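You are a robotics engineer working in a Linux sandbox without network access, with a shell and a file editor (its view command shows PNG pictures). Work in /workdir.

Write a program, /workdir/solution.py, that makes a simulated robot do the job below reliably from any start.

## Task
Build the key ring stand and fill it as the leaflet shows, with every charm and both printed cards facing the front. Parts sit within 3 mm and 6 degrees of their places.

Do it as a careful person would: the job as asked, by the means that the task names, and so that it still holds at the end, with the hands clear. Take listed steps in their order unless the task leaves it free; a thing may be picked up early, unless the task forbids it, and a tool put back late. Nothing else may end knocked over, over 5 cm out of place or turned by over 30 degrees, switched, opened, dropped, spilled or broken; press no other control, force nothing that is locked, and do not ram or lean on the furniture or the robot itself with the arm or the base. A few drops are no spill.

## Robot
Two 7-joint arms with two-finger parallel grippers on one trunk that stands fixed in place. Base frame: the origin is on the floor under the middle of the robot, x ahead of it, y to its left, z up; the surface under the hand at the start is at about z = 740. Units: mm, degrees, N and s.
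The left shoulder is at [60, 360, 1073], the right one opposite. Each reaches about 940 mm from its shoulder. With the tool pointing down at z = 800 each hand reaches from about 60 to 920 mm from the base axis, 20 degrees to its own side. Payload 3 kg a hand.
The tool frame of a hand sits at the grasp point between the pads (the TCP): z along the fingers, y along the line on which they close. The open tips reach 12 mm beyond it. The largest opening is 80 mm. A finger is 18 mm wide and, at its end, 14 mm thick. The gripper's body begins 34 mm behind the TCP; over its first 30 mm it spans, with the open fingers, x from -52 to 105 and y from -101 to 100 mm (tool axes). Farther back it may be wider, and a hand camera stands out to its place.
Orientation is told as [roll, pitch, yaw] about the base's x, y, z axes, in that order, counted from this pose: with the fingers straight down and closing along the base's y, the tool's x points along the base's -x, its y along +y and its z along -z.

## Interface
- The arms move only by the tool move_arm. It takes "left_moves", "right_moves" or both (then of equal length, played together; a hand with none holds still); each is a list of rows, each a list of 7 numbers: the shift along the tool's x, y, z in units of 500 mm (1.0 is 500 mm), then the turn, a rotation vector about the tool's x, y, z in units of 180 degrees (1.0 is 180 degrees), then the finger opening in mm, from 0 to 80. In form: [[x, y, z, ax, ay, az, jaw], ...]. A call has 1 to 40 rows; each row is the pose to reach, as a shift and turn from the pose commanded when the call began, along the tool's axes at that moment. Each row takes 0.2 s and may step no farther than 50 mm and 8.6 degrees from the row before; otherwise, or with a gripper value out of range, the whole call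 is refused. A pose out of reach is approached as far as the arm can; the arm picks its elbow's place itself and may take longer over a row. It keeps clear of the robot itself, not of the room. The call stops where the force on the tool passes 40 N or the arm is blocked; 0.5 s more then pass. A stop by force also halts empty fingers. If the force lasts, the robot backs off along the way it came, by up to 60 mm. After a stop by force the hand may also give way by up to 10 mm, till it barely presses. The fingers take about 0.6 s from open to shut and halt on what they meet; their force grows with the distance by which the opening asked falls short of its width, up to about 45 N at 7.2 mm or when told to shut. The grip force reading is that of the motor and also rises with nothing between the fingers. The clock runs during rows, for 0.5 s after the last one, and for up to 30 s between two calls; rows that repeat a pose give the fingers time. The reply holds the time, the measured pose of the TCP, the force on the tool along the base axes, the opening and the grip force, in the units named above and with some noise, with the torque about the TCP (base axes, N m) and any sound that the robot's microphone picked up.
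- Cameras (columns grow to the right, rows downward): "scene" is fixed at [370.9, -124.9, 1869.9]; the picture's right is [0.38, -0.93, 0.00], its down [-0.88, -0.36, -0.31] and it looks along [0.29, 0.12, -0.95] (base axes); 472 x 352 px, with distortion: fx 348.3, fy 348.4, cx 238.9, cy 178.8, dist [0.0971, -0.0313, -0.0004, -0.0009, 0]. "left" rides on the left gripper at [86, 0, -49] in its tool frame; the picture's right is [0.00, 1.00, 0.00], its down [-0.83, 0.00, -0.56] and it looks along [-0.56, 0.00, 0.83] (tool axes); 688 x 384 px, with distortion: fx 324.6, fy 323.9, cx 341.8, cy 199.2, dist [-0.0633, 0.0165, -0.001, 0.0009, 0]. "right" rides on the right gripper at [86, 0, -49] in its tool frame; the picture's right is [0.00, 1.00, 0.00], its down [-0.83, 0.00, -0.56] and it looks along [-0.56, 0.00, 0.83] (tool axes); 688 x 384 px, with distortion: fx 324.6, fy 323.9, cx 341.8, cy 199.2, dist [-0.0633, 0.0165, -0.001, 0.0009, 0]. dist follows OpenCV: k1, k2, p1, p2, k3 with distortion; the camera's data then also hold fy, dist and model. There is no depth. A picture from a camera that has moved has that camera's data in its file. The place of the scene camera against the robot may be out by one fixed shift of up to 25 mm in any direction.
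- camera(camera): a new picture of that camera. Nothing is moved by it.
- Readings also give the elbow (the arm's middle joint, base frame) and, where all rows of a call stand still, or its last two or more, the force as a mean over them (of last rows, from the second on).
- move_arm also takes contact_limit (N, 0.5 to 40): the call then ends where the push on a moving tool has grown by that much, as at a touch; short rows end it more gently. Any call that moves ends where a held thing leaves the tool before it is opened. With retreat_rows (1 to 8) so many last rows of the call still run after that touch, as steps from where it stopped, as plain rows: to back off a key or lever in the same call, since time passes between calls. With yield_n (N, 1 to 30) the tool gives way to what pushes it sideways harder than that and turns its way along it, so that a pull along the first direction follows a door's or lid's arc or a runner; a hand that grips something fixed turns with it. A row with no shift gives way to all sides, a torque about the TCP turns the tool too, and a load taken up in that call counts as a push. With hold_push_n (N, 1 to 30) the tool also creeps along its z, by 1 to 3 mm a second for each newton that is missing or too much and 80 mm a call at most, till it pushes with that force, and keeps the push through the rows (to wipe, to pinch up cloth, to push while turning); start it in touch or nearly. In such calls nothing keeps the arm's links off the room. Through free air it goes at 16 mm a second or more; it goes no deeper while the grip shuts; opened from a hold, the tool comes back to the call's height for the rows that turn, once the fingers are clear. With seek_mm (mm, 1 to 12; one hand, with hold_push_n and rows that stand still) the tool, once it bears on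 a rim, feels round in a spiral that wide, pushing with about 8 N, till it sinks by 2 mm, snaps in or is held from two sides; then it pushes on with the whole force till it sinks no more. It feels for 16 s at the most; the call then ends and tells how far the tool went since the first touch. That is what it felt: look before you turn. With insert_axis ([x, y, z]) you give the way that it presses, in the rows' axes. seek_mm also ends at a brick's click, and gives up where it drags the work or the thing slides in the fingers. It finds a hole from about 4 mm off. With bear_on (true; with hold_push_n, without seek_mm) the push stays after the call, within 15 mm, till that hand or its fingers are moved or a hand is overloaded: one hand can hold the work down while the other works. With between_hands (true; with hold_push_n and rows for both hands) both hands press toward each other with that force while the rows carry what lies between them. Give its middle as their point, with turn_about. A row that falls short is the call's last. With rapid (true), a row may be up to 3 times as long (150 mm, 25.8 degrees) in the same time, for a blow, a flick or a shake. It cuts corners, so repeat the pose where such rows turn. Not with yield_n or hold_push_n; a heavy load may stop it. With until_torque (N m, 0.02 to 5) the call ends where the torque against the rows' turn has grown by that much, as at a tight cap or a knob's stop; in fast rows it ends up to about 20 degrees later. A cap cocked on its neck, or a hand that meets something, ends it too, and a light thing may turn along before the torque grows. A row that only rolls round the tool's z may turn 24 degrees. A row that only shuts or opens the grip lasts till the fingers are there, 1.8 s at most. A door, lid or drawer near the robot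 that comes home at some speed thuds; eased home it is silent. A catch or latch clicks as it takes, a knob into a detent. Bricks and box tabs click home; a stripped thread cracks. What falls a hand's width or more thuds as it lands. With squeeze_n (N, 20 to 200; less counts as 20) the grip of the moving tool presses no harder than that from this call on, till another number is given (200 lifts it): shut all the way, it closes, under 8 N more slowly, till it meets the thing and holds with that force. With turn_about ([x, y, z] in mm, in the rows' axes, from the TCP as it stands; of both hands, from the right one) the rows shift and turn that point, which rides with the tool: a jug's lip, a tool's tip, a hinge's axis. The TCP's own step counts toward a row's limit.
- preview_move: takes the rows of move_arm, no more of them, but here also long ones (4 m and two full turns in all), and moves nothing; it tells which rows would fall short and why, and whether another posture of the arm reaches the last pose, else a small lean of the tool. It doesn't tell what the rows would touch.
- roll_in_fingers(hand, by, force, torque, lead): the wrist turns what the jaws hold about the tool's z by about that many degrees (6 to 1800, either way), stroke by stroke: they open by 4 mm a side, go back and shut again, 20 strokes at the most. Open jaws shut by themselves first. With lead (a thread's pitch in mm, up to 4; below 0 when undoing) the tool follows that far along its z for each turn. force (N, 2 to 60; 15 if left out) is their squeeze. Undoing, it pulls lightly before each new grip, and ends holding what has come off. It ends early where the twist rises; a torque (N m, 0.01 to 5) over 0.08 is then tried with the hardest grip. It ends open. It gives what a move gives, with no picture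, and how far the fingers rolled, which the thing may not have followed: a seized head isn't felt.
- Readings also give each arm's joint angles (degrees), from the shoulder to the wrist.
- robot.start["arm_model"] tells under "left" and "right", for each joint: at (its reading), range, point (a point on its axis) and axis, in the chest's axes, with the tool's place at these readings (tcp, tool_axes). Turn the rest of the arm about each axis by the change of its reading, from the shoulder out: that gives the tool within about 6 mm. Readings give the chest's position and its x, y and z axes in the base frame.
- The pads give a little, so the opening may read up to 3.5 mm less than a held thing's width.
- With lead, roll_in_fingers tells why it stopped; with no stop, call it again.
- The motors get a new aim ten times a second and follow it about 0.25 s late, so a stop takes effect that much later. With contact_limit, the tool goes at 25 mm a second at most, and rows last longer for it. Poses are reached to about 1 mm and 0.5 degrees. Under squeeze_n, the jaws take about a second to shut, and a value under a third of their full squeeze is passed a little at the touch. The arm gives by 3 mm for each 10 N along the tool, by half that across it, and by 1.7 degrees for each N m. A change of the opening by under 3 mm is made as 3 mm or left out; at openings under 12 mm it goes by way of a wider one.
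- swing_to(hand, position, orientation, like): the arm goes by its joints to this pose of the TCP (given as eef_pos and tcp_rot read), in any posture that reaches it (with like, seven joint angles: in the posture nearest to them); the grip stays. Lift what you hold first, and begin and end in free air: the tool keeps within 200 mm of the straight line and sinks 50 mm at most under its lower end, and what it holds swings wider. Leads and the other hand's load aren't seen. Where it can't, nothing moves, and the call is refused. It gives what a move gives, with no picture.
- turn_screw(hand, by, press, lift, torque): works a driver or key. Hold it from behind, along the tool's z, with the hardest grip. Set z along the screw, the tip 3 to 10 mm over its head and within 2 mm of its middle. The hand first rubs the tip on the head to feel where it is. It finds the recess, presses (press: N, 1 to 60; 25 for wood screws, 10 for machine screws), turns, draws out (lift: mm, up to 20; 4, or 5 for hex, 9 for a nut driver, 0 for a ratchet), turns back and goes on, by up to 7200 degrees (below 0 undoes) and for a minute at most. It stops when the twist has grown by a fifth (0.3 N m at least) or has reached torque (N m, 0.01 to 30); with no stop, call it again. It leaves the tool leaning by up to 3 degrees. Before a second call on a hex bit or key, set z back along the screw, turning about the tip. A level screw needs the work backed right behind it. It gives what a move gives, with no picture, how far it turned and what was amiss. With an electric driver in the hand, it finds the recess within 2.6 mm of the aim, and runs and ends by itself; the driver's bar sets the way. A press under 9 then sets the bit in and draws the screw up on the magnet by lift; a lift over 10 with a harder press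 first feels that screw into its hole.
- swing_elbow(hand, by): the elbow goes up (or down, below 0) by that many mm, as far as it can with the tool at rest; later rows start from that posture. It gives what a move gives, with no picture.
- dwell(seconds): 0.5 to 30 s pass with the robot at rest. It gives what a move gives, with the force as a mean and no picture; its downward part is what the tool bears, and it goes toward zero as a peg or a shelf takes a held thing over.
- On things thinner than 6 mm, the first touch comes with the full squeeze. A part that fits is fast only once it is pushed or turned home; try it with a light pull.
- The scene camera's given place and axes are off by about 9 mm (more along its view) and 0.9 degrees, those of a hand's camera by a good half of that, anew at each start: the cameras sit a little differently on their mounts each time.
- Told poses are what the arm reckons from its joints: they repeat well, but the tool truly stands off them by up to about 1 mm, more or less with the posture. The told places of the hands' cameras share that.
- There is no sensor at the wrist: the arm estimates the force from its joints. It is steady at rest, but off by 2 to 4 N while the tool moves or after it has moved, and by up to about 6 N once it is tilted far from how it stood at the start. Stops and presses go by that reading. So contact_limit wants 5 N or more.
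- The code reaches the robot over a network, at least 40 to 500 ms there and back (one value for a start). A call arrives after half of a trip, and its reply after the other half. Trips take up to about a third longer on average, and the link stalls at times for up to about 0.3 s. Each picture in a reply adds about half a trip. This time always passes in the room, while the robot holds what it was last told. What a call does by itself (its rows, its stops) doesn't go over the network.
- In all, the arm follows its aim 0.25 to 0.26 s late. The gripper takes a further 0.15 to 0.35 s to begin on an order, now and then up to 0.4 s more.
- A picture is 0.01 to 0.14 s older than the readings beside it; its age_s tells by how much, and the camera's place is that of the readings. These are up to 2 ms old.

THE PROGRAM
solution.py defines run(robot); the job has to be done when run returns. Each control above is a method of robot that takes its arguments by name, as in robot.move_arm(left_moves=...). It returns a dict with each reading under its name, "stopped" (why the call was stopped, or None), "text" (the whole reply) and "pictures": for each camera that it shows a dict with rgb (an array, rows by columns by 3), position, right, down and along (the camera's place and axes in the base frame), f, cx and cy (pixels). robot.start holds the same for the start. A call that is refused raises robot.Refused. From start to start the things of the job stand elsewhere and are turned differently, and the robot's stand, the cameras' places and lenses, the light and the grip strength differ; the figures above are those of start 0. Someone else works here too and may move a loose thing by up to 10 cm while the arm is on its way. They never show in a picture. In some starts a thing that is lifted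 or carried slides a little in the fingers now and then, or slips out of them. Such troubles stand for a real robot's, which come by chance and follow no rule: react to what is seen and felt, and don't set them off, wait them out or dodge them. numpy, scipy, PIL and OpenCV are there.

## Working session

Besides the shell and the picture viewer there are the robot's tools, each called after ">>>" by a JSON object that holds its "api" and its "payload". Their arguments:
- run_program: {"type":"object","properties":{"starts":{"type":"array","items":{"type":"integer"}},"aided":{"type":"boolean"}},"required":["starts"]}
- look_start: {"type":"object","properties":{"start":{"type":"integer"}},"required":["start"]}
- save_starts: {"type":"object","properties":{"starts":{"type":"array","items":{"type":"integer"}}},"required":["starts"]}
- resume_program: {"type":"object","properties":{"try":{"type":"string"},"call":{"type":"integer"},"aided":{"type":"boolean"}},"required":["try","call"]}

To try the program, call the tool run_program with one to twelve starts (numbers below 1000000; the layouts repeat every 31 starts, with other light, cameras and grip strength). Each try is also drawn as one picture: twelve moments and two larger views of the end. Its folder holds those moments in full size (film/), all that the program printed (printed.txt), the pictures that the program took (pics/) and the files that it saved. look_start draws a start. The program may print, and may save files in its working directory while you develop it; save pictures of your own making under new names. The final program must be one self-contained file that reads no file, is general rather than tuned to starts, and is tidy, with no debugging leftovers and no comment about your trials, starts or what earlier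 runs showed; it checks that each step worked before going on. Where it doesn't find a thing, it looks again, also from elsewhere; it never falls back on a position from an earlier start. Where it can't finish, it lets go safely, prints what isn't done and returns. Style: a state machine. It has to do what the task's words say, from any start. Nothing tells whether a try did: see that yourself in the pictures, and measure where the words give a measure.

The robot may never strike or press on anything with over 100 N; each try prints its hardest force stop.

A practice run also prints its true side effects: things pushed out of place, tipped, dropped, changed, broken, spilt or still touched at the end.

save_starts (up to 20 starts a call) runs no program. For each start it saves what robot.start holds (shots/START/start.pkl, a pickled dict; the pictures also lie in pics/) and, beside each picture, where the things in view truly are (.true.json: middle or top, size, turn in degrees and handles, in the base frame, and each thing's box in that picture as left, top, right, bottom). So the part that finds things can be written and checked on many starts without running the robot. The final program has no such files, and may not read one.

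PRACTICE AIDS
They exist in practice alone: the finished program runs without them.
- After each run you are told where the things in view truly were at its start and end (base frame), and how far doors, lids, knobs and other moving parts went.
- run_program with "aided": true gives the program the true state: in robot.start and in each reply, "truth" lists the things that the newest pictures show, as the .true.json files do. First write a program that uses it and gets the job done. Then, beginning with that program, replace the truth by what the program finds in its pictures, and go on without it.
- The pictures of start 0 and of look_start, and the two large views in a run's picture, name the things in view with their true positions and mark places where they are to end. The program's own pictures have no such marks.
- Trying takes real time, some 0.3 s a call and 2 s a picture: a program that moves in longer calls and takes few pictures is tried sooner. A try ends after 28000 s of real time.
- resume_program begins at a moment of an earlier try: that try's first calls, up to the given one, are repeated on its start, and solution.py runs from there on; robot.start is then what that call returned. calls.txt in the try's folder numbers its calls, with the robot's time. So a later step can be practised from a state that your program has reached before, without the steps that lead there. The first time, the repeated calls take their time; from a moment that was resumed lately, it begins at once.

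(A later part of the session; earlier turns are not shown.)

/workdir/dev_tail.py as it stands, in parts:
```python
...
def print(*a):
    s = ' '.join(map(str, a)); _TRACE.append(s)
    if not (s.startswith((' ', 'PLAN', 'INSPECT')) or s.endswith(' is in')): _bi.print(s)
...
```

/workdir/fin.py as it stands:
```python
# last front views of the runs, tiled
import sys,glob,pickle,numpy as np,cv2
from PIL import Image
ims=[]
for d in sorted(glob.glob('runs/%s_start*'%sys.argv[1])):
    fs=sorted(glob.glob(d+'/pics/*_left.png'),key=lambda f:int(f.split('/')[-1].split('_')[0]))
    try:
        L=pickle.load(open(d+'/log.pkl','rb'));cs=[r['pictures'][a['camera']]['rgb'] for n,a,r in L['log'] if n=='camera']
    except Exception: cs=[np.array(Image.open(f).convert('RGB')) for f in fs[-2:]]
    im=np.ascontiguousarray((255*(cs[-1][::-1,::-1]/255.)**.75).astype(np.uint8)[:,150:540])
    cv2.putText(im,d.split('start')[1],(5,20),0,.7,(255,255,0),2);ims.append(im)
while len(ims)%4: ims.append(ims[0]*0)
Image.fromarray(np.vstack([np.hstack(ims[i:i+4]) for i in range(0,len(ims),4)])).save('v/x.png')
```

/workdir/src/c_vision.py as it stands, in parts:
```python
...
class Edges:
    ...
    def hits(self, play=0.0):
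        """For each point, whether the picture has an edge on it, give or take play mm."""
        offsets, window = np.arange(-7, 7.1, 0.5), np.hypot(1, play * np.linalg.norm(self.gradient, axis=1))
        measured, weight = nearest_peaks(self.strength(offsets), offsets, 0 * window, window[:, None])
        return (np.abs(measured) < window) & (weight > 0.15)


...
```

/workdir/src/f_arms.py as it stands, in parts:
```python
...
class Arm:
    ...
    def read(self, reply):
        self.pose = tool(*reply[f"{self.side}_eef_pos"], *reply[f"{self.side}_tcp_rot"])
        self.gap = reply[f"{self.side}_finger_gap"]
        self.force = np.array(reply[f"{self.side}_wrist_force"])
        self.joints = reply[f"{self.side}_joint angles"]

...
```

```bash
cd /workdir && grep -v "^ *#" runs/051_start228/trace.txt | cut -c1-170 | head -50; echo; grep -n "hand_over" -A16 runs/051_start228/trace.txt | cut -c1-170 | head -60
```

```text
  [choose]
PLAN @102 right side -> free [ 733. -371.  785.] [-0.03 -0.01 -1.  ] [-17.   9.  15.] [-0. -1.  0.] 54.0
  [pick_up]
  [regrip]
PLAN @108 left side -> free [46.  0. -1.] [-0.5   0.    0.87] 9.0
  [hand_over]
  [regrip]
PLAN @119 right side -> right side [-2.  0. 40.] [ 0.  0. -1.] 9
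  [hand_over]
  [regrip]
PLAN @132 right side -> right side [-2.  0. 40.] [-0.  0. -1.] 9
  [set_in]
      fit base [-0.12  0.38 -0.27  0.12 -0.15  0.03]
      support base 0.91
      fit grasp [ 0.93 -0.2   0.64  0.01 -0.24 -0.07]
      support side 0.9
      fit grasp [ 1.12 -0.2   0.45 -0.   -0.75 -0.06]
      support side 0.86
  [check]
      fit base [ 0.48  0.4  -0.05 -0.04 -0.03  0.  ]
      support base 0.93
      fit side [ 0.12 -0.02 -0.01  0.02 -0.05 -0.11]
      support side 0.91
      fit side [ 0.25 -0.07  0.09 -0.02 -0.31 -0.15]
      support side 0.92
right side is in
  [choose]
PLAN @143 right rail -> rail 1 [ 0.  0. -6.] [ 0.  0. -1.] 26
  [take]
      fit rail [-0.3   0.89 -0.02  0.05 -0.   -0.08]
      support rail 1.0
  [set_in]
      fit base [ 0.88  0.15 -0.51 -0.08 -0.1  -0.04]
      support base 0.96
      fit grasp [-0.06 -0.02  0.11  0.01 -0.18 -0.01]
      support rail 0.93
      fit grasp [ 0.55 -0.03 -0.37  0.01 -0.65  0.01]
      support rail 0.96
  [check]
      fit base [-0.09 -0.15 -0.23 -0.06  0.01  0.01]
      support base 0.96
      fit rail [ 0.01 -0.35  0.1   0.23  0.   -0.04]
      support rail 0.94
      fit rail [ 0.02 -0.31  0.08  0.42  0.16 -0.05]
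      support rail 0.93
rail 1 is in
not done: rail 2, rail 3, sign, price card, white key ring in row 1, red key ring in row 1, yellow key ring in row 1, blue key ring in row 1, red key ring in row 2, red k
END 282.4

12:  [hand_over]
13-    #109 179s move r n25 [ 641.1 -239.1 1059.9] e [ 1.1  0.9 -0.1 -0.3  0.2  0. ] F [ 0.2  0.5 -0.9] gap 53.2 32.4 
14-    #110 186s swin r n0 [ 610.2 -108.5 1084.1] e [ -29.8  131.5   24.1   28.8   72.5 -102.4] F [ 0.4 -3.4  0.2] gap 53.2 32.7 
15-    #111 190s swin l n0 [ 589.3   45.3 1210.8] e [ 149.9 -300.2  150.5   34.9  -30.9 -159.5] F [ 1.3 -0.2 -2.2] gap 13.6 0.1 
16-    #112 192s move r n6 [ 610.5  -17.6 1085. ] e [ 0.2  0.4  0.3 -0.1  0.  -0.1] F [ 0.7 -3.2 -0.3] gap 53.2 32.6 
17-    #113 194s move l n4 [ 616.8   27.8 1161.1] e [0.2 0.2 0.2 0.  0.1 0.1] F [ 1.3 -0.5 -1.9] gap 20.6 0.2 
18-    #114 195s dwel l n0 [ 616.8   27.9 1161. ] e [ 0.2  0.3  0.1 -0.   0.1  0.2] F [ 1.3 -0.8 -2. ] gap 20.6 0.1 
19-    #115 cam left
20-    #116 197s move l n5 [ 630.2   18.1 1136.4] e [ 0.5  0.1  0.6  0.3 -0.1  0. ] F [ 0.5 -1.5 -1.9] gap 20.6 0.0 
21-    #117 198s move l n1 [ 630.3   18.1 1136.4] e [ 0.6  0.1  0.6  0.  -0.4 -0. ] F [ 0.4 -1.3 -2.1] gap 8.4 33.6 
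22-    #118 200s move r n1 [ 610.2  -17.9 1085.1] e [-0.1  0.1  0.  -0.   0.1 -0. ] F [ 0.7 -3.1  0.2] gap 66.1 0.1 
23-    #119 202s move r n6 [ 623.7  -98.9 1121.4] e [-0.   0.3 -0.  -0.   0.1 -0. ] F [-0.1 -3.2  1.1] gap 66.1 0.1 
24-  [regrip]
25-PLAN @119 right side -> right side [-2.  0. 40.] [ 0.  0. -1.] 9
26:  [hand_over]
27-    #120 205s swin r n0 [ 439.6 -344.7 1059.6] e [-184.1 -245.5  -61.8  -28.9  -72.3  102.6] F [1.2 0.3 0.4] gap 66.1 0.1 
28-    #121 217s swin l n0 [ 609.7  117.2 1097.9] e [-20.   99.2 -37.9 -79.2 119.1  56.2] F [ 0.4 -1.9 -2. ] gap 8.4 32.7 
29-    #122 221s swin r n0 [ 610.9 -112.3 1099.2] e [171.3 232.4  39.6  65.2 110.1 -93.8] F [ 1.7 -5.4 -0.6] gap 66.1 0.1 
30-    #123 223s move l n6 [ 609.3   27.2 1097.3] e [-0.4 -0.1 -0.5  0.2  0.  -0.2] F [ 1.6 -0.3 -1.6] gap 8.4 32.6 
31-    #124 224s move r n4 [ 623.3  -55.7 1113.2] e [ 0.1  0.  -0.6 -0.1  0.5 -0.1] F [ 1.8 -5.6  0.7] gap 23.8 0.1 
32-    #125 226s dwel r n0 [ 623.4  -55.7 1113.3] e [ 0.2  0.  -0.5 -0.1  0.5 -0.1] F [ 2.  -5.5  0.8] gap 23.8 0.1 
33-    #126 cam right
34-    #127 228s move r n5 [ 629.6  -27.6 1122.4] e [-0.2 -0.4  0.7 -0.  -0.2 -0. ] F [ 1.2 -5.7 -0.2] gap 23.8 0.0 
35-    #128 229s move r n1 [ 629.6  -27.5 1122.3] e [-0.2 -0.3  0.6 -0.  -0.2 -0. ] F [ 1.4 -5.4 -0.2] gap 8.8 33.4 
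36-    #129 230s move l n1 [ 609.3   27.6 1097.5] e [ 0.   0.1  0.1 -0.4  0.2  0. ] F [ 1.9 -1.1 -1.4] gap 21.3 0.1 
37-    #130 232s move l n6 [ 599.3  115.5 1084.9] e [ 0.4 -0.6 -0.3 -0.4  0.3  0. ] F [ 0.8 -2.8 -1.4] gap 21.3 0.1 
38-  [regrip]
39-    #131 235s swin l n0 [ 440.1  345.  1060.3] e [-158.8  228.9  -24.9   88.    47.    31.8] F [ 0.1 -1.5 -0.9] gap 21.3 0.0 
40-    #132 240s swin r n0 [ 653.4  -93.2 1109.9] e [  23.6  -66.   -11.8  -67.4 -108.2   92.4] F [ 0.8 -0.6  0.2] gap 8.8 32.9 
41-PLAN @132 right side -> right side [-2.  0. 40.] [-0.  0. -1.] 9
42-  [set_in]
```

```bash
cd /workdir && python fin.py 049; cat runs/049_start236/printed.txt | cut -c1-200; grep -n "does not go in" runs/049_start236/trace.txt
```

```text
set_in: the sign does not go in
set_in: the white key ring in row 2 does not go in
set_in: the yellow key ring in row 2 does not go in
set_in: the yellow key ring in row 2 does not go in
the stand is built and filled
END 1117.3
440:set_in: the sign does not go in
734:set_in: the white key ring in row 2 does not go in
1134:set_in: the yellow key ring in row 2 does not go in
1177:set_in: the yellow key ring in row 2 does not go in
```

View /workdir/v/x.png

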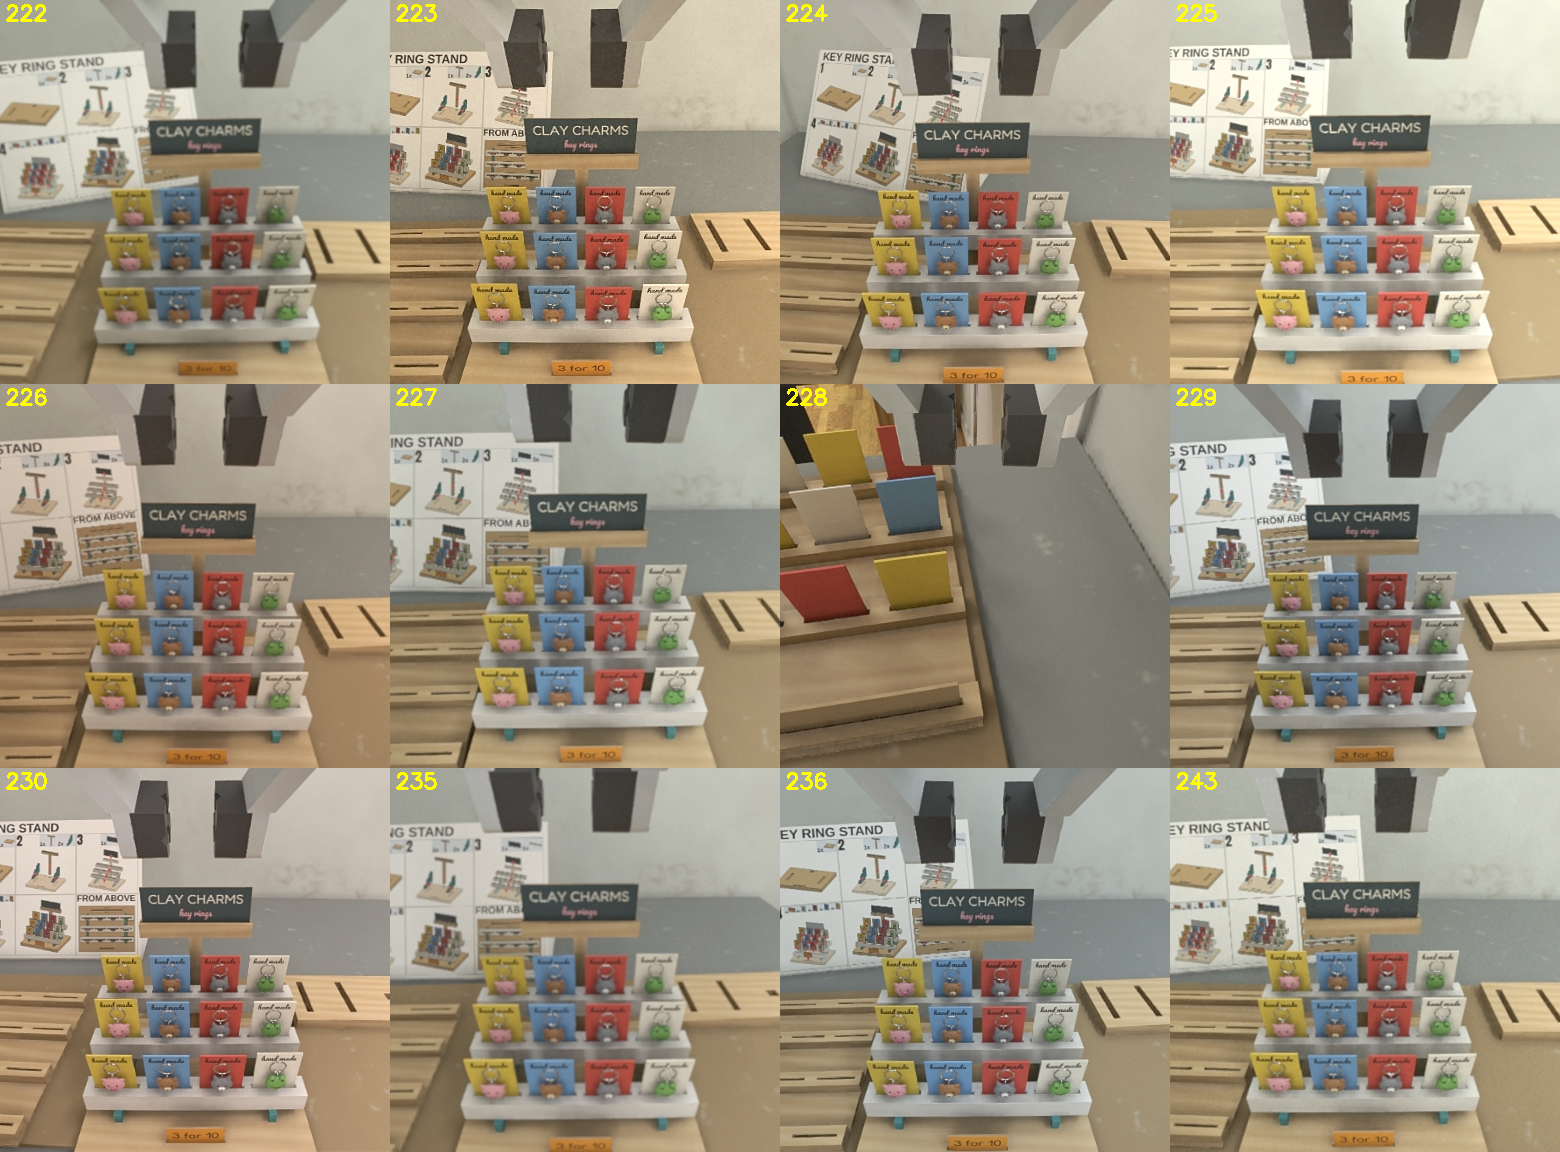

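```bash
cd /workdir && for r in 418,480 712,775 1112,1230; do sed -n ${r}p runs/049_start236/trace.txt | grep -v " cam " | cut -c1-150; echo ......; done
```

```text
    #204 299s move l n1 [814.8 289.4 811.9] e [ 0.3  0.1  0.4  0.2 -0.1  0.3] F [0.6 0.6 0.6] gap 1.2 29.1 
    #205 300s move l n5 [814.7 289.4 840.1] e [ 0.2  0.1  0.6  0.2 -0.1  0.4] F [ 0.9 -0.6 -1.4] gap 1.2 29.0 
  [set_in]
    #206 304s move l n16 [ 740.   -39.8 1011.1] e [ 1.3 -1.  -0.2  0.2 -0.1  0.3] F [ 0.1 -1.   1.4] gap 1.2 29.5 
    #207 305s dwel l n0 [ 740.   -39.5 1010.9] e [ 1.3 -0.7 -0.4  0.2 -0.1  0.3] F [ 0.5 -0.7  0.9] gap 1.2 29.5 
      fit base [ 0.59  0.08  0.34 -0.03 -0.06 -0.06]
      support base 0.95
      fit post [-0.06  0.03  0.03 -0.02 -0.09 -0.04]
      support post 0.92
      fit post [ 0.22 -0.04  7.37 -0.48 -3.69  0.06]
      support post 0.78
      fit grasp [-0.01  0.16  0.03  0.01 -0.01 -0.03]
      support sign 0.78
      fit grasp [-0.31  0.16  1.16  0.01 -0.39 -0.02]
      support sign 0.76
    #209 307s move l n3 [738.5 -39.  998.6] e [-0.1 -0.2  0.2  0.1  0.2 -0. ] F [ 1.9 -1.   0.6] gap 1.2 29.1 
    #210 309s move l n5 [739.6 -38.  995.3] e [ 0.9  0.8  4.9  0.  -0.1  0. ] F [ 0.7 -0.7  7.4] gap 1.2 29.0 
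    #211 312s move l n10 [739.7 -38.3 995.2] e [ 1.   0.5  4.8  0.  -0.1  0. ] F [ 0.7 -0.2  7.2] gap 1.2 29.0 
    #212 314s move l n10 [739.2 -38.2 995.2] e [ 0.5  0.6  4.8 -0.1 -0.1  0. ] F [0.3 1.  8. ] gap 1.2 29.2 
    #213 317s move l n10 [739.6 -38.2 995.2] e [ 0.9  0.6  4.8 -0.2 -0.1  0. ] F [ 1.2 -0.2  7.9] gap 1.2 29.6 
    #214 318s move l n4 [ 738.7  -38.2 1012.1] e [ 0.   0.6  0.2 -0.2 -0.   0. ] F [-0.2 -0.9 -0.6] gap 1.2 29.4 
set_in: the sign does not go in
  [examine]
    #215 322s move l n14 [ 640.   240.7 1060.2] e [ 0.   0.7  0.2 -0.  -0.1 -0.3] F [-0.9 -1.4  0.7] gap 1.2 28.9 
    #216 324s swin l n0 [ 620.2   60.  1109.7] e [ -19.8 -180.    49.7  -50.     0.1   -0. ] F [ 3.7 -1.5 -0.1] gap 1.2 28.7 
    #217 326s swin r n0 [ 625.8  -42.5 1173.5] e [186.1 302.9 113.3  23.2 -23.4  88.1] F [ 1.  -0.4 -0.5] gap 37.8 0.1 
    #218 328s dwel r n0 [ 625.7  -43.  1173.9] e [-0.1 -0.5  0.4  0.1 -0.1 -0.2] F [ 0.7 -0.8  0.1] gap 37.8 0.0 
      fit grasp [-0.87  0.05  3.66  0.   -4.56  0.01]
      support sign 0.97
      support sign 0.99
    #220 334s swin l n0 [ 620.4   60.3 1110. ] e [   0.4    0.2    0.2   -0.3 -137.5 -115.6] F [ 4.6 -2.5 -0.1] gap 1.2 29.2 
    #221 335s dwel l n0 [ 620.1   59.9 1110. ] e [-0.3 -0.4  0.  -0.   0.   0. ] F [ 4.  -2.4  0. ] gap 1.2 28.5 
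      fit grasp [ 0.87 -0.43 -0.28 -0.    0.08 -0.03]
      support sign 0.96
      support sign 1.0
      lettering [[151, 213], [0, 216], [36, 240], [0, 240]]
    #223 336s move r n3 [ 625.5  -73.2 1226.1] e [ 0.1 -0.2  0.2 -0.1 -0.   0.1] F [-1.   0.5 -2.6] gap 37.8 0.1 
  [regrip]
    #224 339s swin r n0 [ 440.4 -345.  1059.8] e [-185.  -272.  -166.1  -23.4   23.4  -87.8] F [-0.6  0.  -1.3] gap 37.8 0.0 
PLAN @224 left sign -> sign [-0. 21. 44.] [-0.   -0.33 -0.94] 2
  [set_in]
    #225 348s move l n39 [ 738.1  -38.5 1016. ] e [-0.8 -0.4  0.7 -0.2 -0.4 -0.4] F [ 0.  -1.9 -0.8] gap 1.2 29.5 
    #226 349s dwel l n0 [ 738.3  -38.3 1016.1] e [-0.6 -0.2  0.8 -0.2 -0.6 -0.4] F [ 0.8 -0.6 -0.5] gap 1.2 28.7 
      fit base [-0.27 -0.37  0.29 -0.03  0.01  0.05]
      support base 0.94
      fit post [-0.11  0.03  0.08 -0.01 -0.12  0.08]
      support post 0.89
      fit post [-0.03 -0.8   1.72  3.44 -0.15  0.16]
      support post 0.87
      fit grasp [ 0.01  0.09 -0.01  0.02  0.01 -0.06]
      support sign 0.89
      fit grasp [ 0.2   0.09 -0.53  0.02  0.49 -0.05]
      support sign 0.88
    #228 350s move l n3 [ 738.6  -37.8 1000.8] e [ 0.2  0.5 -0.9  0.3  0.4  0.3] F [ 2.  -1.2 -1.5] gap 1.2 28.9 
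    #229 352s move l n5 [738.5 -38.2 993. ] e [ 0.3  0.4 -0.7  0.2  0.3  0.3] F [ 3.3 -0.5 -0.2] gap 1.2 28.9 
    #230 354s move l n5 [739.4 -38.2 988.2] e [1.2 0.4 3.5 0.1 0.1 0.3] F [ 1.2 -0.2  4.8] gap 1.2 28.7 
    #231 354s move l n1 [739.1 -39.  988.2] e [ 0.9 -0.4  0.3  0.2  0.3  0.3] F [0.9 0.3 1.5] gap 1.2 28.7 
    #232 356s move l n1 [738.9 -38.6 987.5] e [ 0.7  0.  -0.4  0.2  0.3  0.3] F [ 1.3 -0.4 -0.8] gap 14.4 0.0 
    #233 357s move l n3 [ 740.   -28.7 1015.8] e [ 1.4 -0.1 -0.4  0.2  0.3  0.3] F [ 1.3 -0.7 -0.7] gap 14.4 0.0 
......
    #336 524s move r n1 [664.2 113.  821.8] e [ 0.4 -0.1 -0.3  0.4  0.1  0.2] F [-0.9  0.1  0.2] gap 1.6 29.0 
    #337 525s move r n5 [663.9 113.1 849.7] e [ 0.1  0.  -0.4  0.3  0.2  0.2] F [-0.7 -0.1 -2.9] gap 1.6 28.6 
  [set_in]
    #338 530s move r n23 [ 651.6 -152.   914.7] e [ 0.3  0.6 -1.   0.1  0.1  0.2] F [-2.5 -1.8 -2.6] gap 1.2 28.8 
    #339 532s dwel r n0 [ 651.7 -152.2  915.1] e [ 0.4  0.4 -0.6  0.1  0.1  0.2] F [-2.1 -2.3 -2.6] gap 1.2 29.1 
      fit base [ 0.3   0.69  0.56 -0.03  0.13  0.  ]
      support base 0.89
      fit rail [ 0.09  0.19 -0.11  0.15 -0.01 -0.05]
      support rail 0.97
      fit rail [ 0.17  0.31 -0.1   0.35 -0.12 -0.09]
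      support rail 0.98
      fit grasp [-0.15  0.29 -0.23  0.01  0.03  0.01]
      support red 0.73
      fit grasp [-0.29  0.3   0.15  0.01  1.35  0.01]
      support red 0.73
    #341 533s move r n3 [ 651.8 -152.3  901.5] e [-0.3 -0.4 -0.3 -0.1 -0.  -0.2] F [ 0.7  0.8 -0.7] gap 1.2 29.2 
    #342 535s move r n5 [ 652.7 -153.1  897.5] e [ 0.4 -1.4  3.7 -0.4 -0.2 -0.2] F [-3.3 -1.   6.6] gap 1.2 28.7 
    #343 538s move r n10 [ 653.1 -152.8  897.5] e [ 0.8 -1.1  3.7 -0.2 -0.2 -0.2] F [-2.7  0.5  5.2] gap 1.2 28.8 
    #344 540s move r n10 [ 652.9 -152.3  897.3] e [ 0.6 -0.6  3.5 -0.3 -0.2 -0.2] F [ 0.3 -1.4  7. ] gap 1.2 29.2 
    #345 543s move r n10 [ 652.9 -152.3  897.2] e [ 0.6 -0.6  3.4 -0.2 -0.2 -0.2] F [-2.3 -0.7  7.1] gap 1.2 29.2 
    #346 544s move r n4 [ 652.4 -152.2  915.2] e [ 0.1 -0.5 -0.1 -0.1 -0.  -0.2] F [-1.   0.4 -1.8] gap 1.2 29.2 
set_in: the white key ring in row 2 does not go in
  [examine]
    #347 547s move r n12 [ 640.  -240.5 1060.2] e [ 0.  -0.5  0.2 -0.   0.  -0. ] F [-2.7  0.9 -2.2] gap 1.2 28.5 
    #348 550s swin r n0 [ 620.1  -60.4 1109.8] e [-19.9 179.6  49.8  50.1  -0.1   0. ] F [ 0.9 -2.  -2.9] gap 1.2 29.2 
    #349 552s swin l n0 [ 618.9   36.3 1167.9] e [ 178.8 -309.1  107.7  -23.4  -23.2  -87.9] F [ 1.7 -1.4 -1.1] gap 14.4 0.1 
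    #350 553s dwel l n0 [ 618.9   36.6 1167.9] e [ 0.   0.3  0.  -0.   0.   0.1] F [ 1.7 -1.4 -1.1] gap 14.4 0.0 
      fit grasp [ 0.31 -0.2   3.13 -0.01  5.23  0.02]
      support red 0.99
      support red 0.99
    #352 559s swin r n0 [ 620.2  -59.9 1110.3] e [   0.4    0.3    0.4   -0.  -137.8  115.2] F [-1.5 -0.3 -1.9] gap 1.2 29.3 
    #353 560s dwel r n0 [ 620.2  -60.1 1109.9] e [ 0.  -0.2 -0.4 -0.2 -0.4  0. ] F [-0.3 -1.2 -3.1] gap 1.2 28.4 
      fit grasp [-0.74  0.04 -0.15  0.01 -0.28 -0.  ]
      support red 0.98
      support red 0.99
      lettering [[52, 78], [0, 82], [0, 240], [0, 240]]
      colour red [0.57 0.22 0.2 ]
    #355 562s move l n3 [ 618.5   66.3 1220.2] e [-0.5 -0.2  0.2 -0.1 -0.3  0.1] F [ 3.3 -1.7 -0.6] gap 14.4 0.0 
  [regrip]
    #356 565s swin l n0 [ 439.7  345.1 1060.1] e [-179.3  278.6 -159.9   23.3   23.7   87.9] F [-0.8 -1.   0.9] gap 14.4 0.1 
    #357 568s swin r n0 [ 652.2 -152.5 1110. ] e [ 32.  -92.4   0.1 -33.9  43.4 -83.6] F [-0.9 -0.4 -1.4] gap 1.2 29.2 
PLAN @357 right red -> white key ring in row 2 [  0. -12.  55.] [-0.    0.09 -1.  ] 2
  [set_in]
    #358 570s move r n6 [ 650.3 -152.1  918.3] e [-1.7  0.2 -0.4 -0.2  0.3 -0.1] F [-0.4 -0.2 -0.9] gap 1.2 28.9 
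    #359 571s dwel r n0 [ 650.4 -152.2  918.7] e [-1.6  0.1  0.  -0.2  0.3 -0.1] F [-0.6 -0.2 -1.6] gap 1.2 29.8 
      fit base [-0.05 -0.34  0.81  0.04 -0.08  0.03]
      support base 0.87
      fit rail [ 0.25 -0.46 -0.16  0.09  0.27 -0.37]
      support rail 0.71
      fit rail [ 1.75 -0.88  2.95  2.82  0.05 -1.19]
      support rail 0.98
      fit grasp [-0.15  0.27  0.03 -0.   -0.06  0.03]
      support red 0.77
      fit grasp [-0.66  0.24  0.41 -0.01  0.11  0.02]
      support red 0.77
    #361 573s move r n3 [ 651.8 -156.8  903.7] e [ 0.5 -0.4  0.3  0.2  0.2 -0.2] F [-0.1  0.3 -2.7] gap 1.2 28.9 
    #362 575s move r n5 [ 651.  -156.6  895.4] e [-0.1 -0.5 -0.   0.2  0.2 -0.2] F [-0.6  0.3 -0.8] gap 1.2 28.9 
    #363 576s move r n5 [ 652.1 -156.5  890.9] e [ 1.  -0.4  4.5  0.2  0.  -0.2] F [-1.7 -0.1  6.3] gap 1.2 28.8 
    #364 577s move r n1 [ 651.3 -156.2  890.9] e [ 0.2 -0.1  0.3  0.2  0.1 -0.2] F [-0.5 -0.1 -0.2] gap 1.2 28.4 
    #365 578s move r n1 [ 651.3 -156.2  890.9] e [ 0.2 -0.1  0.3  0.2  0.1 -0.2] F [-0.7  0.2 -0.9] gap 14.0 0.0 
......
    #514 831s move l n1 [663.9 325.8 822.2] e [ 0.1  0.1 -0.4  0.3  0.1  0. ] F [ 0.4 -0.2  0.7] gap 1.6 28.6 
    #515 833s move l n5 [663.6 325.7 850.4] e [-0.2 -0.  -0.2  0.3  0.1  0. ] F [ 0.3 -0.4  0. ] gap 1.6 29.3 
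  [set_in]
    #516 836s move l n12 [661.2  40.  915.2] e [ 0.9 -0.6  0.  -0.2 -0.2  0.2] F [-0.3 -1.7  0.5] gap 1.6 29.3 
    #517 837s dwel l n0 [661.3  40.7 915.1] e [ 1.   0.1 -0.1 -0.2 -0.2  0.2] F [-0.1 -1.   0.3] gap 1.6 28.3 
      fit base [ 0.57 -0.19  0.32 -0.1  -0.08  0.22]
      support base 0.85
      fit rail [ 0.92  0.11 -0.02 -0.01 -0.01 -0.2 ]
      support rail 0.2
      fit rail [ 1.94 -1.11  4.84  2.98  0.27 -1.23]
      support rail 0.96
      fit grasp [-0.04  0.14  0.12 -0.01 -0.07  0.01]
      support blue 0.93
      fit grasp [ 0.03  0.14  0.08 -0.01 -0.18  0.01]
      support blue 0.93
    #519 839s move l n1 [664.5  36.9 911.7] e [ 0.2  0.6  0.   0.5  0.2 -0.1] F [-0.7 -0.1  1.2] gap 1.6 29.5 
    #520 840s move l n5 [665.   36.2 907.5] e [ 0.7  0.2  3.8 -0.2 -0.7  0.1] F [0.8 0.  6.2] gap 1.6 28.8 
    #521 843s move l n10 [665.5  36.4 907.1] e [ 1.2  0.4  3.4 -0.2 -0.7  0.1] F [ 0.7 -0.4  6.8] gap 1.6 29.2 
    #522 846s move l n10 [665.1  36.6 906.6] e [ 0.8  0.6  2.9 -0.2 -0.7  0.1] F [-0.6  1.   6.3] gap 1.6 28.7 
    #523 848s move l n10 [665.6  35.8 906.8] e [ 1.3 -0.2  3.1 -0.3 -0.8  0. ] F [-0.9  0.6  5.8] gap 1.6 29.1 
    #524 850s move l n4 [664.   35.9 924.6] e [-0.3 -0.1 -0.6  0.4  0.2 -0.2] F [ 0.  -0.2  0. ] gap 1.6 28.7 
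set_in: the yellow key ring in row 2 does not go in
  [examine]
    #525 853s move l n14 [ 641.1  239.5 1060.4] e [ 1.1 -0.5  0.4  0.1  0.4 -0.2] F [-0.1 -0.2 -1. ] gap 1.6 29.2 
    #526 855s swin l n0 [ 619.8   60.  1110.1] e [ -20.2 -180.    50.1  -49.9   -0.    -0.2] F [ 4.6 -1.1  0. ] gap 1.6 28.6 
    #527 858s swin r n0 [ 625.4  -42.8 1174.1] e [185.6 302.4 113.8  23.4 -23.5  87.7] F [-0.3 -1.3 -2.3] gap 14.4 0.0 
    #528 859s dwel r n0 [ 625.3  -43.  1174. ] e [-0.1 -0.2 -0.1  0.   0.  -0.2] F [-0.4 -1.1 -2.6] gap 14.4 0.0 
      fit grasp [ 0.31  0.18 -0.87  0.03  0.08 -0.02]
      support blue 0.99
      support blue 1.0
    #530 865s swin l n0 [ 619.4   60.3 1109.6] e [  -0.5    0.2   -0.2   -0.  -137.6 -115.6] F [ 2.8 -1.4 -0.7] gap 1.6 28.7 
    #531 866s dwel l n0 [ 619.4   60.3 1109.5] e [ 0.   0.  -0.1 -0.   0.1  0.1] F [ 2.8 -1.5 -0.8] gap 1.6 29.0 
      fit grasp [ 0.52 -0.21  0.46 -0.02 -0.08  0.03]
      support blue 0.98
      support blue 1.0
      lettering [[50, 78], [0, 74], [2, 240], [0, 240]]
      colour blue [0.24 0.34 0.42]
    #533 868s move r n3 [ 625.6  -73.5 1225.9] e [ 0.2 -0.5 -0.   0.1 -0.2  0.3] F [-0.8  1.  -2.6] gap 14.4 0.0 
  [regrip]
    #534 870s swin r n0 [ 439.7 -345.4 1059.8] e [-185.7 -272.4 -166.1  -23.5   23.4  -87.9] F [-1.2 -0.7 -1.5] gap 14.4 0.0 
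    #535 874s swin l n0 [ 660.3   40.  1109.8] e [ 40.9 -20.3   0.3  39.6  38.1  81.1] F [ 0.2 -0.8  1.3] gap 1.6 29.1 
PLAN @535 left blue -> yellow key ring in row 2 [-0. 11. 52.] [ 0.  0. -1.] 2
  [set_in]
    #536 876s move l n6 [660.8  39.9 914.5] e [ 0.6  0.  -0.2 -0.  -0.  -0. ] F [ 1.3 -0.8  0.5] gap 1.6 28.6 
    #537 877s dwel l n0 [660.8  40.1 914.7] e [ 0.6  0.2 -0.  -0.  -0.  -0. ] F [ 1.3 -0.9  0.4] gap 1.6 29.2 
      fit base [-0.25  0.29  0.24 -0.09 -0.07 -0.03]
      support base 0.83
      fit rail [ 0.51  0.12 -0.02 -0.01 -0.   -0.11]
      support rail 0.15
      fit rail [ 2.16 -1.05  4.66  2.96  0.21 -1.48]
      support rail 1.0
      fit grasp [-0.26 -0.04  0.17 -0.   -0.21 -0.  ]
      support blue 0.99
      fit grasp [-0.02 -0.04 -0.04  0.   -0.53 -0.  ]
      support blue 0.99
    #539 879s move l n1 [664.8  36.6 911.2] e [ 0.1  0.3  0.3  0.2 -0.1  0.2] F [-1.2 -1.2 -0.2] gap 1.6 29.0 
    #540 880s move l n5 [664.5  36.4 906.3] e [-0.1  0.2  3.4 -0.3 -0.9  0.3] F [0.  0.9 5.8] gap 1.6 29.2 
    #541 883s move l n10 [665.4  36.2 906.3] e [ 0.8  0.   3.4 -0.3 -1.   0.3] F [0.5 0.8 6.1] gap 1.6 29.6 
    #542 886s move l n10 [665.4  36.2 906.4] e [ 0.8  0.   3.5 -0.3 -1.   0.3] F [1.2 0.7 5.3] gap 1.6 28.6 
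    #543 888s move l n10 [665.6  36.1 906.3] e [ 1.  -0.1  3.4 -0.4 -0.9  0.3] F [0.1 1.8 4.6] gap 1.6 28.8 
    #544 890s move l n4 [664.3  35.7 924.4] e [-0.3 -0.5 -0.   0.2 -0.1  0.1] F [-0.8 -2.6 -1. ] gap 1.6 29.0 
set_in: the yellow key ring in row 2 does not go in
  [set_in]
    #545 893s move l n11 [663.5 325.5 850.1] e [-0.2 -0.   0.3  0.1 -0.1  0.1] F [ 0.4  0.3 -0.1] gap 1.6 28.9 
    #546 894s dwel l n0 [663.5 325.5 850.2] e [-0.2 -0.   0.4  0.  -0.1  0.1] F [ 0.6  0.3 -0.2] gap 1.6 28.5 
      fit card rack [ 0.32  0.33  0.71  0.09 -0.   -0.15]
      support card rack 0.97
      fit grasp [-0.01  0.05  0.14  0.01 -0.07  0.  ]
      support blue 0.71
      fit grasp [ 0.35  0.06 -0.18  0.02 -0.43  0.  ]
      support blue 0.72
    #548 896s move l n3 [663.7 326.2 837.2] e [-0.7  0.4 -0.1 -0.2 -0.2 -0.2] F [ 1.2 -0.4  0.4] gap 1.6 28.6 
    #549 897s move l n5 [664.7 326.  829.5] e [-0.1  0.3  0.2 -0.   0.2 -0.2] F [ 0.7 -1.5  0.2] gap 1.6 28.8 
    #550 899s move l n5 [665.  325.9 822.4] e [ 0.2  0.2  2.1 -0.   0.1 -0.2] F [-0.7 -0.5  3.3] gap 1.6 29.3 
    #551 900s move l n1 [665.  325.8 822.5] e [ 0.2  0.1  0.4 -0.   0.2 -0.2] F [-0.1 -0.9 -0.1] gap 1.6 29.1 
    #552 901s move l n1 [665.  325.8 822.5] e [ 0.2  0.1  0.4 -0.   0.2 -0.2] F [ 0.4 -0.9 -0.7] gap 14.4 0.1 
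    #553 902s move l n3 [664.7 325.8 852.3] e [-0.1  0.4  0.2 -0.   0.2 -0.2] F [-0.1  0.  -0.1] gap 14.4 0.0 
  [check]
  [choose]
PLAN @553 left blue -> yellow key ring in row 2 [ 0. 11. 52.] [ 0.  0. -1.] 2
  [take]
    #554 903s move l n1 [664.9 326.1 853.6] e [ 0.3  0.1  0.2  0.3  0.2 -0.2] F [-0.5 -1.3 -0.2] gap 14.4 0.0 
    #555 904s dwel l n0 [664.9 326.1 853.6] e [ 0.3  0.1  0.2  0.3  0.2 -0.2] F [-0.3 -1.4 -0.1] gap 14.4 0.0 
      fit card rack [-0.37 -0.31  0.59  0.02 -0.09  0.08]
      support card rack 0.97
    #557 906s move l n5 [663.6 325.5 823.1] e [-0.4 -0.2  0.  -0.3 -0.   0.2] F [ 0.  -0.8  0.9] gap 14.4 0.1 
    #558 908s move l n1 [663.6 325.5 823.2] e [-0.4 -0.2  0.1 -0.2 -0.   0.2] F [ 0.2 -0.7  1.1] gap 1.6 29.3 
    #559 909s move l n5 [663.5 325.2 850.9] e [-0.5 -0.5 -0.2 -0.3 -0.   0.2] F [-0.2  0.   0.1] gap 1.6 28.4 
  [set_in]
    #560 912s move l n12 [660.   40.4 916.4] e [-0.2  0.   0.7 -0.2 -0.5  0.1] F [-0.3 -0.6  0.6] gap 1.6 29.2 
    #561 914s dwel l n0 [660.1  40.6 916.7] e [-0.1  0.2  1.  -0.2 -0.5  0.1] F [-0.6 -0.8  0.9] gap 1.6 29.1 
      fit base [-0.01 -0.1   0.08 -0.06 -0.03 -0.04]
      support base 0.84
      fit rail [ 0.43  0.1  -0.01  0.01  0.    0.  ]
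      support rail 0.24
      fit rail [ 2.3  -1.14  4.78  2.96  0.24 -1.58]
      support rail 0.98
      fit grasp [ 0.17  0.14 -0.1  -0.01  0.13  0.01]
      support blue 1.0
      fit grasp [ 0.01  0.13  0.04 -0.01  0.32  0.01]
      support blue 1.0
    #563 915s move l n3 [665.5  35.5 911.6] e [ 0.3 -0.3 -0.1  0.1  0.3  0.1] F [ 0.7 -0.3  0.7] gap 1.6 29.0 
    #564 917s move l n5 [664.7  36.2 903.4] e [-0.3  0.3 -0.3  0.1  0.3  0.1] F [-0.5 -0.6  0. ] gap 1.6 28.8 
    #565 919s move l n5 [665.6  35.9 898.1] e [ 0.6 -0.   3.4 -0.2  0.2  0.1] F [ 0.2 -0.5  5.4] gap 1.6 28.4 
    #566 920s move l n1 [664.7  36.2 898.7] e [-0.3  0.3  0.9 -0.   0.3  0.1] F [-0.2 -0.9  0.9] gap 1.6 28.9 
    #567 921s move l n1 [664.7  36.3 897.4] e [-0.3  0.4 -0.4 -0.   0.3  0.1] F [-0.7 -0.3  0.5] gap 14.4 0.0 
    #568 922s move l n3 [664.9  34.7 927.5] e [-0.1  0.2 -0.3 -0.   0.3  0.1] F [ 0.2 -0.6  0.2] gap 14.4 0.0 
  [check]
    #569 926s move l n16 [ 487.   -48.9 1000.4] e [ 0.8 -0.6  1.4  0.2  0.2 -0.2] F [2.  0.5 2. ] gap 14.4 0.1 
    #570 927s dwel l n0 [ 487.3  -48.8 1000.3] e [ 1.1 -0.5  1.3  0.2  0.3 -0.3] F [1.9 0.4 2.1] gap 14.4 0.1 
      fit base [-0.13  0.02  0.25 -0.08 -0.07 -0.19]
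......
```

```bash
cd /workdir && grep -n "fit rail\|is in\|INSPECT\|does not" runs/049_start236/trace.txt | awk '{print}' | cut -c1-110 | sed -n 14,140p; grep -n INSPECT -A22 runs/049_start236/trace.txt | cut -c1-140 | tail -50; ls runs/049_start236
```

```text
404:      fit rail [0.06 0.15 1.23 0.77 0.05 0.01]
406:rail 3 is in
440:set_in: the sign does not go in
491:sign is in
529:price card is in
549:      fit rail [ 0.05 -0.27 -0.07 -0.01 -0.02 -0.03]
551:      fit rail [ 0.05 -0.83 -0.38  0.12 -0.1  -0.05]
573:white key ring in row 1 is in
591:      fit rail [-0.09 -0.09 -0.15 -0.    0.   -0.12]
593:      fit rail [-0.09 -0.47 -0.74  0.12  0.03 -0.13]
615:red key ring in row 1 is in
633:      fit rail [-0.19 -0.22 -0.15 -0.14 -0.02 -0.01]
635:      fit rail [-0.18 -0.41 -0.51 -0.26 -0.07 -0.01]
658:yellow key ring in row 1 is in
676:      fit rail [-0.21 -0.47 -0.08 -0.02  0.25  0.01]
678:      fit rail [-0.23 -0.44 -0.44  0.73 -1.66  0.01]
700:blue key ring in row 1 is in
720:      fit rail [ 0.09  0.19 -0.11  0.15 -0.01 -0.05]
722:      fit rail [ 0.17  0.31 -0.1   0.35 -0.12 -0.09]
734:set_in: the white key ring in row 2 does not go in
763:      fit rail [ 0.25 -0.46 -0.16  0.09  0.27 -0.37]
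765:      fit rail [ 1.75 -0.88  2.95  2.82  0.05 -1.19]
795:      fit rail [ 0.49 -0.39  0.09  0.08 -0.16 -0.22]
797:      fit rail [ 1.54 -1.73  5.52  2.57  1.54 -1.17]
808:      fit rail [-0.39  0.02  0.02  0.    0.   -0.27]
810:      fit rail [ 1.22 -0.5   3.64  3.22  0.08 -1.46]
836:red key ring in row 2 is in
856:      fit rail [ 0.31 -0.89  0.03  0.11 -0.92 -0.19]
858:      fit rail [ 1.26 -1.11  3.97  3.02 -1.52 -0.97]
891:      fit rail [ 0.36  0.38  0.07  0.09 -0.72 -0.1 ]
893:      fit rail [ 1.83 -0.92  5.1   2.77 -1.52 -1.22]
904:      fit rail [-0.06 -0.35 -0.1  -0.03 -0.01 -0.09]
906:      fit rail [-0.08 -0.46 -0.43  0.18 -0.05 -0.11]
940:      fit rail [-0.09 -0.39 -0.09  0.   -0.01 -0.13]
942:      fit rail [-0.14 -0.48 -0.38  0.18 -0.08 -0.17]
967:red key ring in row 3 is in
987:      fit rail [ 0.59 -0.02 -0.13  0.14 -0.64 -0.17]
989:      fit rail [ 1.72 -1.47  4.35  3.19 -1.41 -1.02]
1021:      fit rail [ 0.08 -0.   -0.05  0.03  0.48 -0.14]
1023:      fit rail [ 1.69 -1.18  5.23  2.9  -1.52 -1.12]
1034:      fit rail [ 0.07  0.22 -0.08  0.13  0.02 -0.03]
1036:      fit rail [ 0.11  0.31  0.04  0.35 -0.   -0.05]
1058:white key ring in row 3 is in
1078:      fit rail [ 0.3  -0.63 -0.04  0.13 -0.59 -0.1 ]
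1080:      fit rail [ 1.71 -1.64  3.39  3.04 -1.41 -1.22]
1102:white key ring in row 2 is in
1120:      fit rail [ 0.92  0.11 -0.02 -0.01 -0.01 -0.2 ]
1122:      fit rail [ 1.94 -1.11  4.84  2.98  0.27 -1.23]
1134:set_in: the yellow key ring in row 2 does not go in
1163:      fit rail [ 0.51  0.12 -0.02 -0.01 -0.   -0.11]
1165:      fit rail [ 2.16 -1.05  4.66  2.96  0.21 -1.48]
1177:set_in: the yellow key ring in row 2 does not go in
1212:      fit rail [ 0.43  0.1  -0.01  0.01  0.    0.  ]
1214:      fit rail [ 2.3  -1.14  4.78  2.96  0.24 -1.58]
1244:      fit rail [ 0.1  -0.19 -0.15  0.26 -0.02 -0.18]
1246:      fit rail [ 2.24 -1.1   5.44  3.21 -0.85 -2.25]
1257:      fit rail [ 0.11 -0.32  0.07  0.08  0.6  -0.05]
1259:      fit rail [-0.28  0.22  1.09  0.3   1.28  0.29]
1281:blue key ring in row 2 is in
1299:      fit rail [-0.03 -0.35 -0.    0.03  0.05 -0.14]
1301:      fit rail [-0.15 -0.4  -0.27  0.13  0.28 -0.22]
1335:      fit rail [-0.04 -0.28  0.01  0.03 -0.07 -0.12]
1337:      fit rail [-0.12 -0.29 -0.05  0.06 -0.23 -0.17]
1367:      fit rail [ 0.11 -0.24  0.18  0.05  0.48 -0.07]
1369:      fit rail [-0.06  0.09  0.89  0.24 -1.53 -0.15]
1380:      fit rail [-0.28 -0.13  0.28 -0.05 -0.7   0.53]
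1382:      fit rail [-0.31  0.64  1.13  0.29 -1.05  0.68]
1404:blue key ring in row 3 is in
1422:      fit rail [ 0.23  0.08 -0.06  0.01  0.15  0.17]
1424:      fit rail [ 0.41 -0.04 -0.63  0.19  0.32  0.26]
1446:yellow key ring in row 3 is in
1464:      fit rail [ 0.06 -0.26  0.02  0.04  0.01  0.05]
1466:      fit rail [ 0.1  -0.28 -0.14  0.14  0.04  0.07]
1488:yellow key ring in row 2 is in
1494:INSPECT right side [-0.   0.2 -0.   0.  -0.1 -0. ] 0.83
1495:INSPECT left side [-0.1 -0.1 -0.  -0.  -0.1  0. ] 0.71
1496:INSPECT post [ 0.1  0.1  0.5 -0.   0.2 -0. ] 1.0
1497:INSPECT rail 1 [-0.1  0.  -0.  -0.2  0.  -0.2] 0.91
1498:INSPECT rail 2 [ 0.2 -0.3 -0.1  0.   0.4  0. ] 0.74
1499:INSPECT rail 3 [ 0.3  0.4 -0.2  0.3  0.  -0. ] 0.59
1500:INSPECT sign [ 0.1  0.   0.5 -0.   0.   0. ] 1.0
1501:INSPECT price card [ 0.4 -0.1  0.1 -0.   0.1  0. ] 0.88
1502:INSPECT white key ring in row 1 [ 0.  -0.2 -0.   0.  -0.   0. ] 0.92
1503:INSPECT red key ring in row 1 [-0.2  0.3 -0.2  0.  -0.1 -0. ] 0.96
1504:INSPECT yellow key ring in row 1 [ 0.  -0.1 -0.   0.  -0.  -0. ] 0.88
1505:INSPECT blue key ring in row 1 [-0.1  0.2  0.  -0.  -0.  -0. ] 0.89
1506:INSPECT red key ring in row 2 [ 0.2 -0.2  0.2  0.   0.1 -0. ] 0.93
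1507:INSPECT red key ring in row 3 [-0.   0.3 -0.1 -0.  -0.   0. ] 0.98
1508:INSPECT white key ring in row 3 [0.6 0.1 0.6 0.  0.2 0. ] 0.93
1509:INSPECT white key ring in row 2 [ 0.1  0.  -0.1 -0.  -0.   0. ] 0.89
1510:INSPECT blue key ring in row 2 [ 0.2 -0.5  0.2 -0.   0.1  0. ] 0.88
1511:INSPECT blue key ring in row 3 [-0.   0.1 -0.   0.  -0.  -0. ] 0.93
1512:INSPECT yellow key ring in row 3 [ 0.5  0.3  0.5  0.   0.2 -0. ] 0.86
1513:INSPECT yellow key ring in row 2 [ 0.3 -0.2  0.1 -0.   0.1  0. ] 0.9
1494:INSPECT right side [-0.   0.2 -0.   0.  -0.1 -0. ] 0.83
1495:INSPECT left side [-0.1 -0.1 -0.  -0.  -0.1  0. ] 0.71
1496:INSPECT post [ 0.1  0.1  0.5 -0.   0.2 -0. ] 1.0
1497:INSPECT rail 1 [-0.1  0.  -0.  -0.2  0.  -0.2] 0.91
1498:INSPECT rail 2 [ 0.2 -0.3 -0.1  0.   0.4  0. ] 0.74
1499:INSPECT rail 3 [ 0.3  0.4 -0.2  0.3  0.  -0. ] 0.59
1500:INSPECT sign [ 0.1  0.   0.5 -0.   0.   0. ] 1.0
1501:INSPECT price card [ 0.4 -0.1  0.1 -0.   0.1  0. ] 0.88
1502:INSPECT white key ring in row 1 [ 0.  -0.2 -0.   0.  -0.   0. ] 0.92
1503:INSPECT red key ring in row 1 [-0.2  0.3 -0.2  0.  -0.1 -0. ] 0.96
1504:INSPECT yellow key ring in row 1 [ 0.  -0.1 -0.   0.  -0.  -0. ] 0.88
1505:INSPECT blue key ring in row 1 [-0.1  0.2  0.  -0.  -0.  -0. ] 0.89
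1506:INSPECT red key ring in row 2 [ 0.2 -0.2  0.2  0.   0.1 -0. ] 0.93
1507:INSPECT red key ring in row 3 [-0.   0.3 -0.1 -0.  -0.   0. ] 0.98
1508:INSPECT white key ring in row 3 [0.6 0.1 0.6 0.  0.2 0. ] 0.93
1509:INSPECT white key ring in row 2 [ 0.1  0.  -0.1 -0.  -0.   0. ] 0.89
1510:INSPECT blue key ring in row 2 [ 0.2 -0.5  0.2 -0.   0.1  0. ] 0.88
1511:INSPECT blue key ring in row 3 [-0.   0.1 -0.   0.  -0.  -0. ] 0.93
1512:INSPECT yellow key ring in row 3 [ 0.5  0.3  0.5  0.   0.2 -0. ] 0.86
1513:INSPECT yellow key ring in row 2 [ 0.3 -0.2  0.1 -0.   0.1  0. ] 0.9
1514-    #679 1113s move l n4 [ 485.3  -47.1 1099.5] e [-0.6  0.5  0.5  0.3  0.1 -0.3] F [ 0.4 -0.3  1. ] gap 14.4 0.0 
1515-    #680 1114s dwel l n0 [ 485.3  -47.2 1099.1] e [-0.6  0.4  0.1  0.3 -0.  -0.3] F [0.4 0.  0.9] gap 14.4 0.0 
1516-    #681 cam left
1517-      fit base [ 0.35 -0.11  0.31 -0.05 -0.13  0.13]
1518-      support base 0.89
1519-  [finish]
1520-    #682 1117s swin l n0 [ 439.5  345.2 1059.5] e [-45.8 392.4 -39.6   0.2  24.8   3. ] F [ 0.1 -0.9  0.6] gap 14.4 0.0 
1521-the stand is built and filled
1522-END 1117.3
calls.txt
film
film.png
log.pkl
pics
printed.txt
solution.py
trace.txt
```

```bash
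cd /workdir && python - <<'E'
import glob,re,numpy as np
for f in sorted(glob.glob('runs/0[34]*/trace.txt')):
    L=open(f).read().split('\n');hits=[]
    for i,l in enumerate(L):
        m=re.match(r'\s+fit (rail|side|post) \[(.*)\]',l)
        if m and i>=2 and 'fit '+m[1] in L[i-2] and 'support' in L[i+1]:
            v=np.array(m[2].split(),float);q=float(L[i+1].split()[-1]);q0=float(L[i-1].split()[-1])
            if q>q0+.15 and q>.8 and (np.linalg.norm(v[:3])>2.5 or np.linalg.norm(v[3:])>2): hits.append((i,m[1],v.round(1).tolist(),q0,q))
    if hits: print(f,len(hits),hits[0],hits[-1][0],len(L))
E
grep -l "may not be fully home" runs/*/printed.txt; grep -c "does not go in" runs/04[1-9]*/printed.txt | grep -v ":0"
```

```text
runs/038_start116/trace.txt 1 (1482, 'rail', [0.1, 0.5, 1.4, 0.1, 4.2, 0.1], 0.76, 0.92) 1482 1773
runs/038_start117/trace.txt 1 (946, 'rail', [0.4, 0.0, 0.2, 0.1, 3.3, -0.2], 0.69, 0.94) 946 5730
runs/041_start122/trace.txt 1 (521, 'rail', [-0.0, -0.5, -0.4, 0.5, 3.0, 0.1], 0.78, 0.96) 521 1358
runs/043_start156/trace.txt 1 (239, 'rail', [-1.6, -2.5, 0.4, 0.0, -0.8, -0.8], 0.19, 0.99) 239 1216
runs/043_start160/trace.txt 2 (360, 'rail', [-2.3, 0.0, 0.8, 0.1, -4.0, -0.1], 0.05, 0.94) 389 1465
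runs/043_start163/trace.txt 3 (236, 'rail', [-5.3, -0.1, 2.6, -0.0, -21.2, -0.1], 0.75, 0.97) 248 1661
runs/044_start15/trace.txt 1 (1017, 'rail', [0.3, -0.2, 0.8, 0.1, 2.9, -0.2], 0.72, 0.96) 1017 1772
runs/044_start18/trace.txt 1 (5482, 'rail', [0.6, 0.3, 0.0, 0.0, 4.7, 0.8], 0.8, 0.96) 5482 5684
runs/044_start9/trace.txt 1 (1204, 'rail', [0.2, 0.0, 0.9, -0.0, 3.9, -0.1], 0.73, 0.94) 1204 1384
runs/047_start202/trace.txt 1 (239, 'rail', [-3.3, 0.5, 0.5, 0.0, -0.6, -0.4], 0.3, 0.97) 239 1288
runs/048_start211/trace.txt 1 (251, 'rail', [-6.7, -0.4, 1.6, 0.1, -20.6, 1.0], 0.7, 0.98) 251 1213
runs/048_start219/trace.txt 1 (517, 'rail', [0.3, 1.8, -0.7, 1.2, 3.4, 0.0], 0.73, 0.91) 517 1150
runs/049_start229/trace.txt 3 (248, 'rail', [-4.9, 0.5, 2.2, -0.2, -20.1, -0.1], 0.69, 0.95) 262 1239
runs/049_start236/trace.txt 11 (764, 'rail', [1.8, -0.9, 3.0, 2.8, 0.0, -1.2], 0.71, 0.98) 1213 1523
runs/041_start118/printed.txt:1
runs/041_start122/printed.txt:1
runs/042_start8/printed.txt:6
runs/043_start155/printed.txt:3
runs/043_start158/printed.txt:4
runs/043_start161/printed.txt:2
runs/044_start15/printed.txt:1
runs/044_start18/printed.txt:3
runs/045_start8/printed.txt:1
runs/047_start209/printed.txt:1
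runs/048_start212/printed.txt:1
runs/048_start214/printed.txt:1
runs/048_start216/printed.txt:1
runs/049_start222/printed.txt:1
runs/049_start236/printed.txt:4
```

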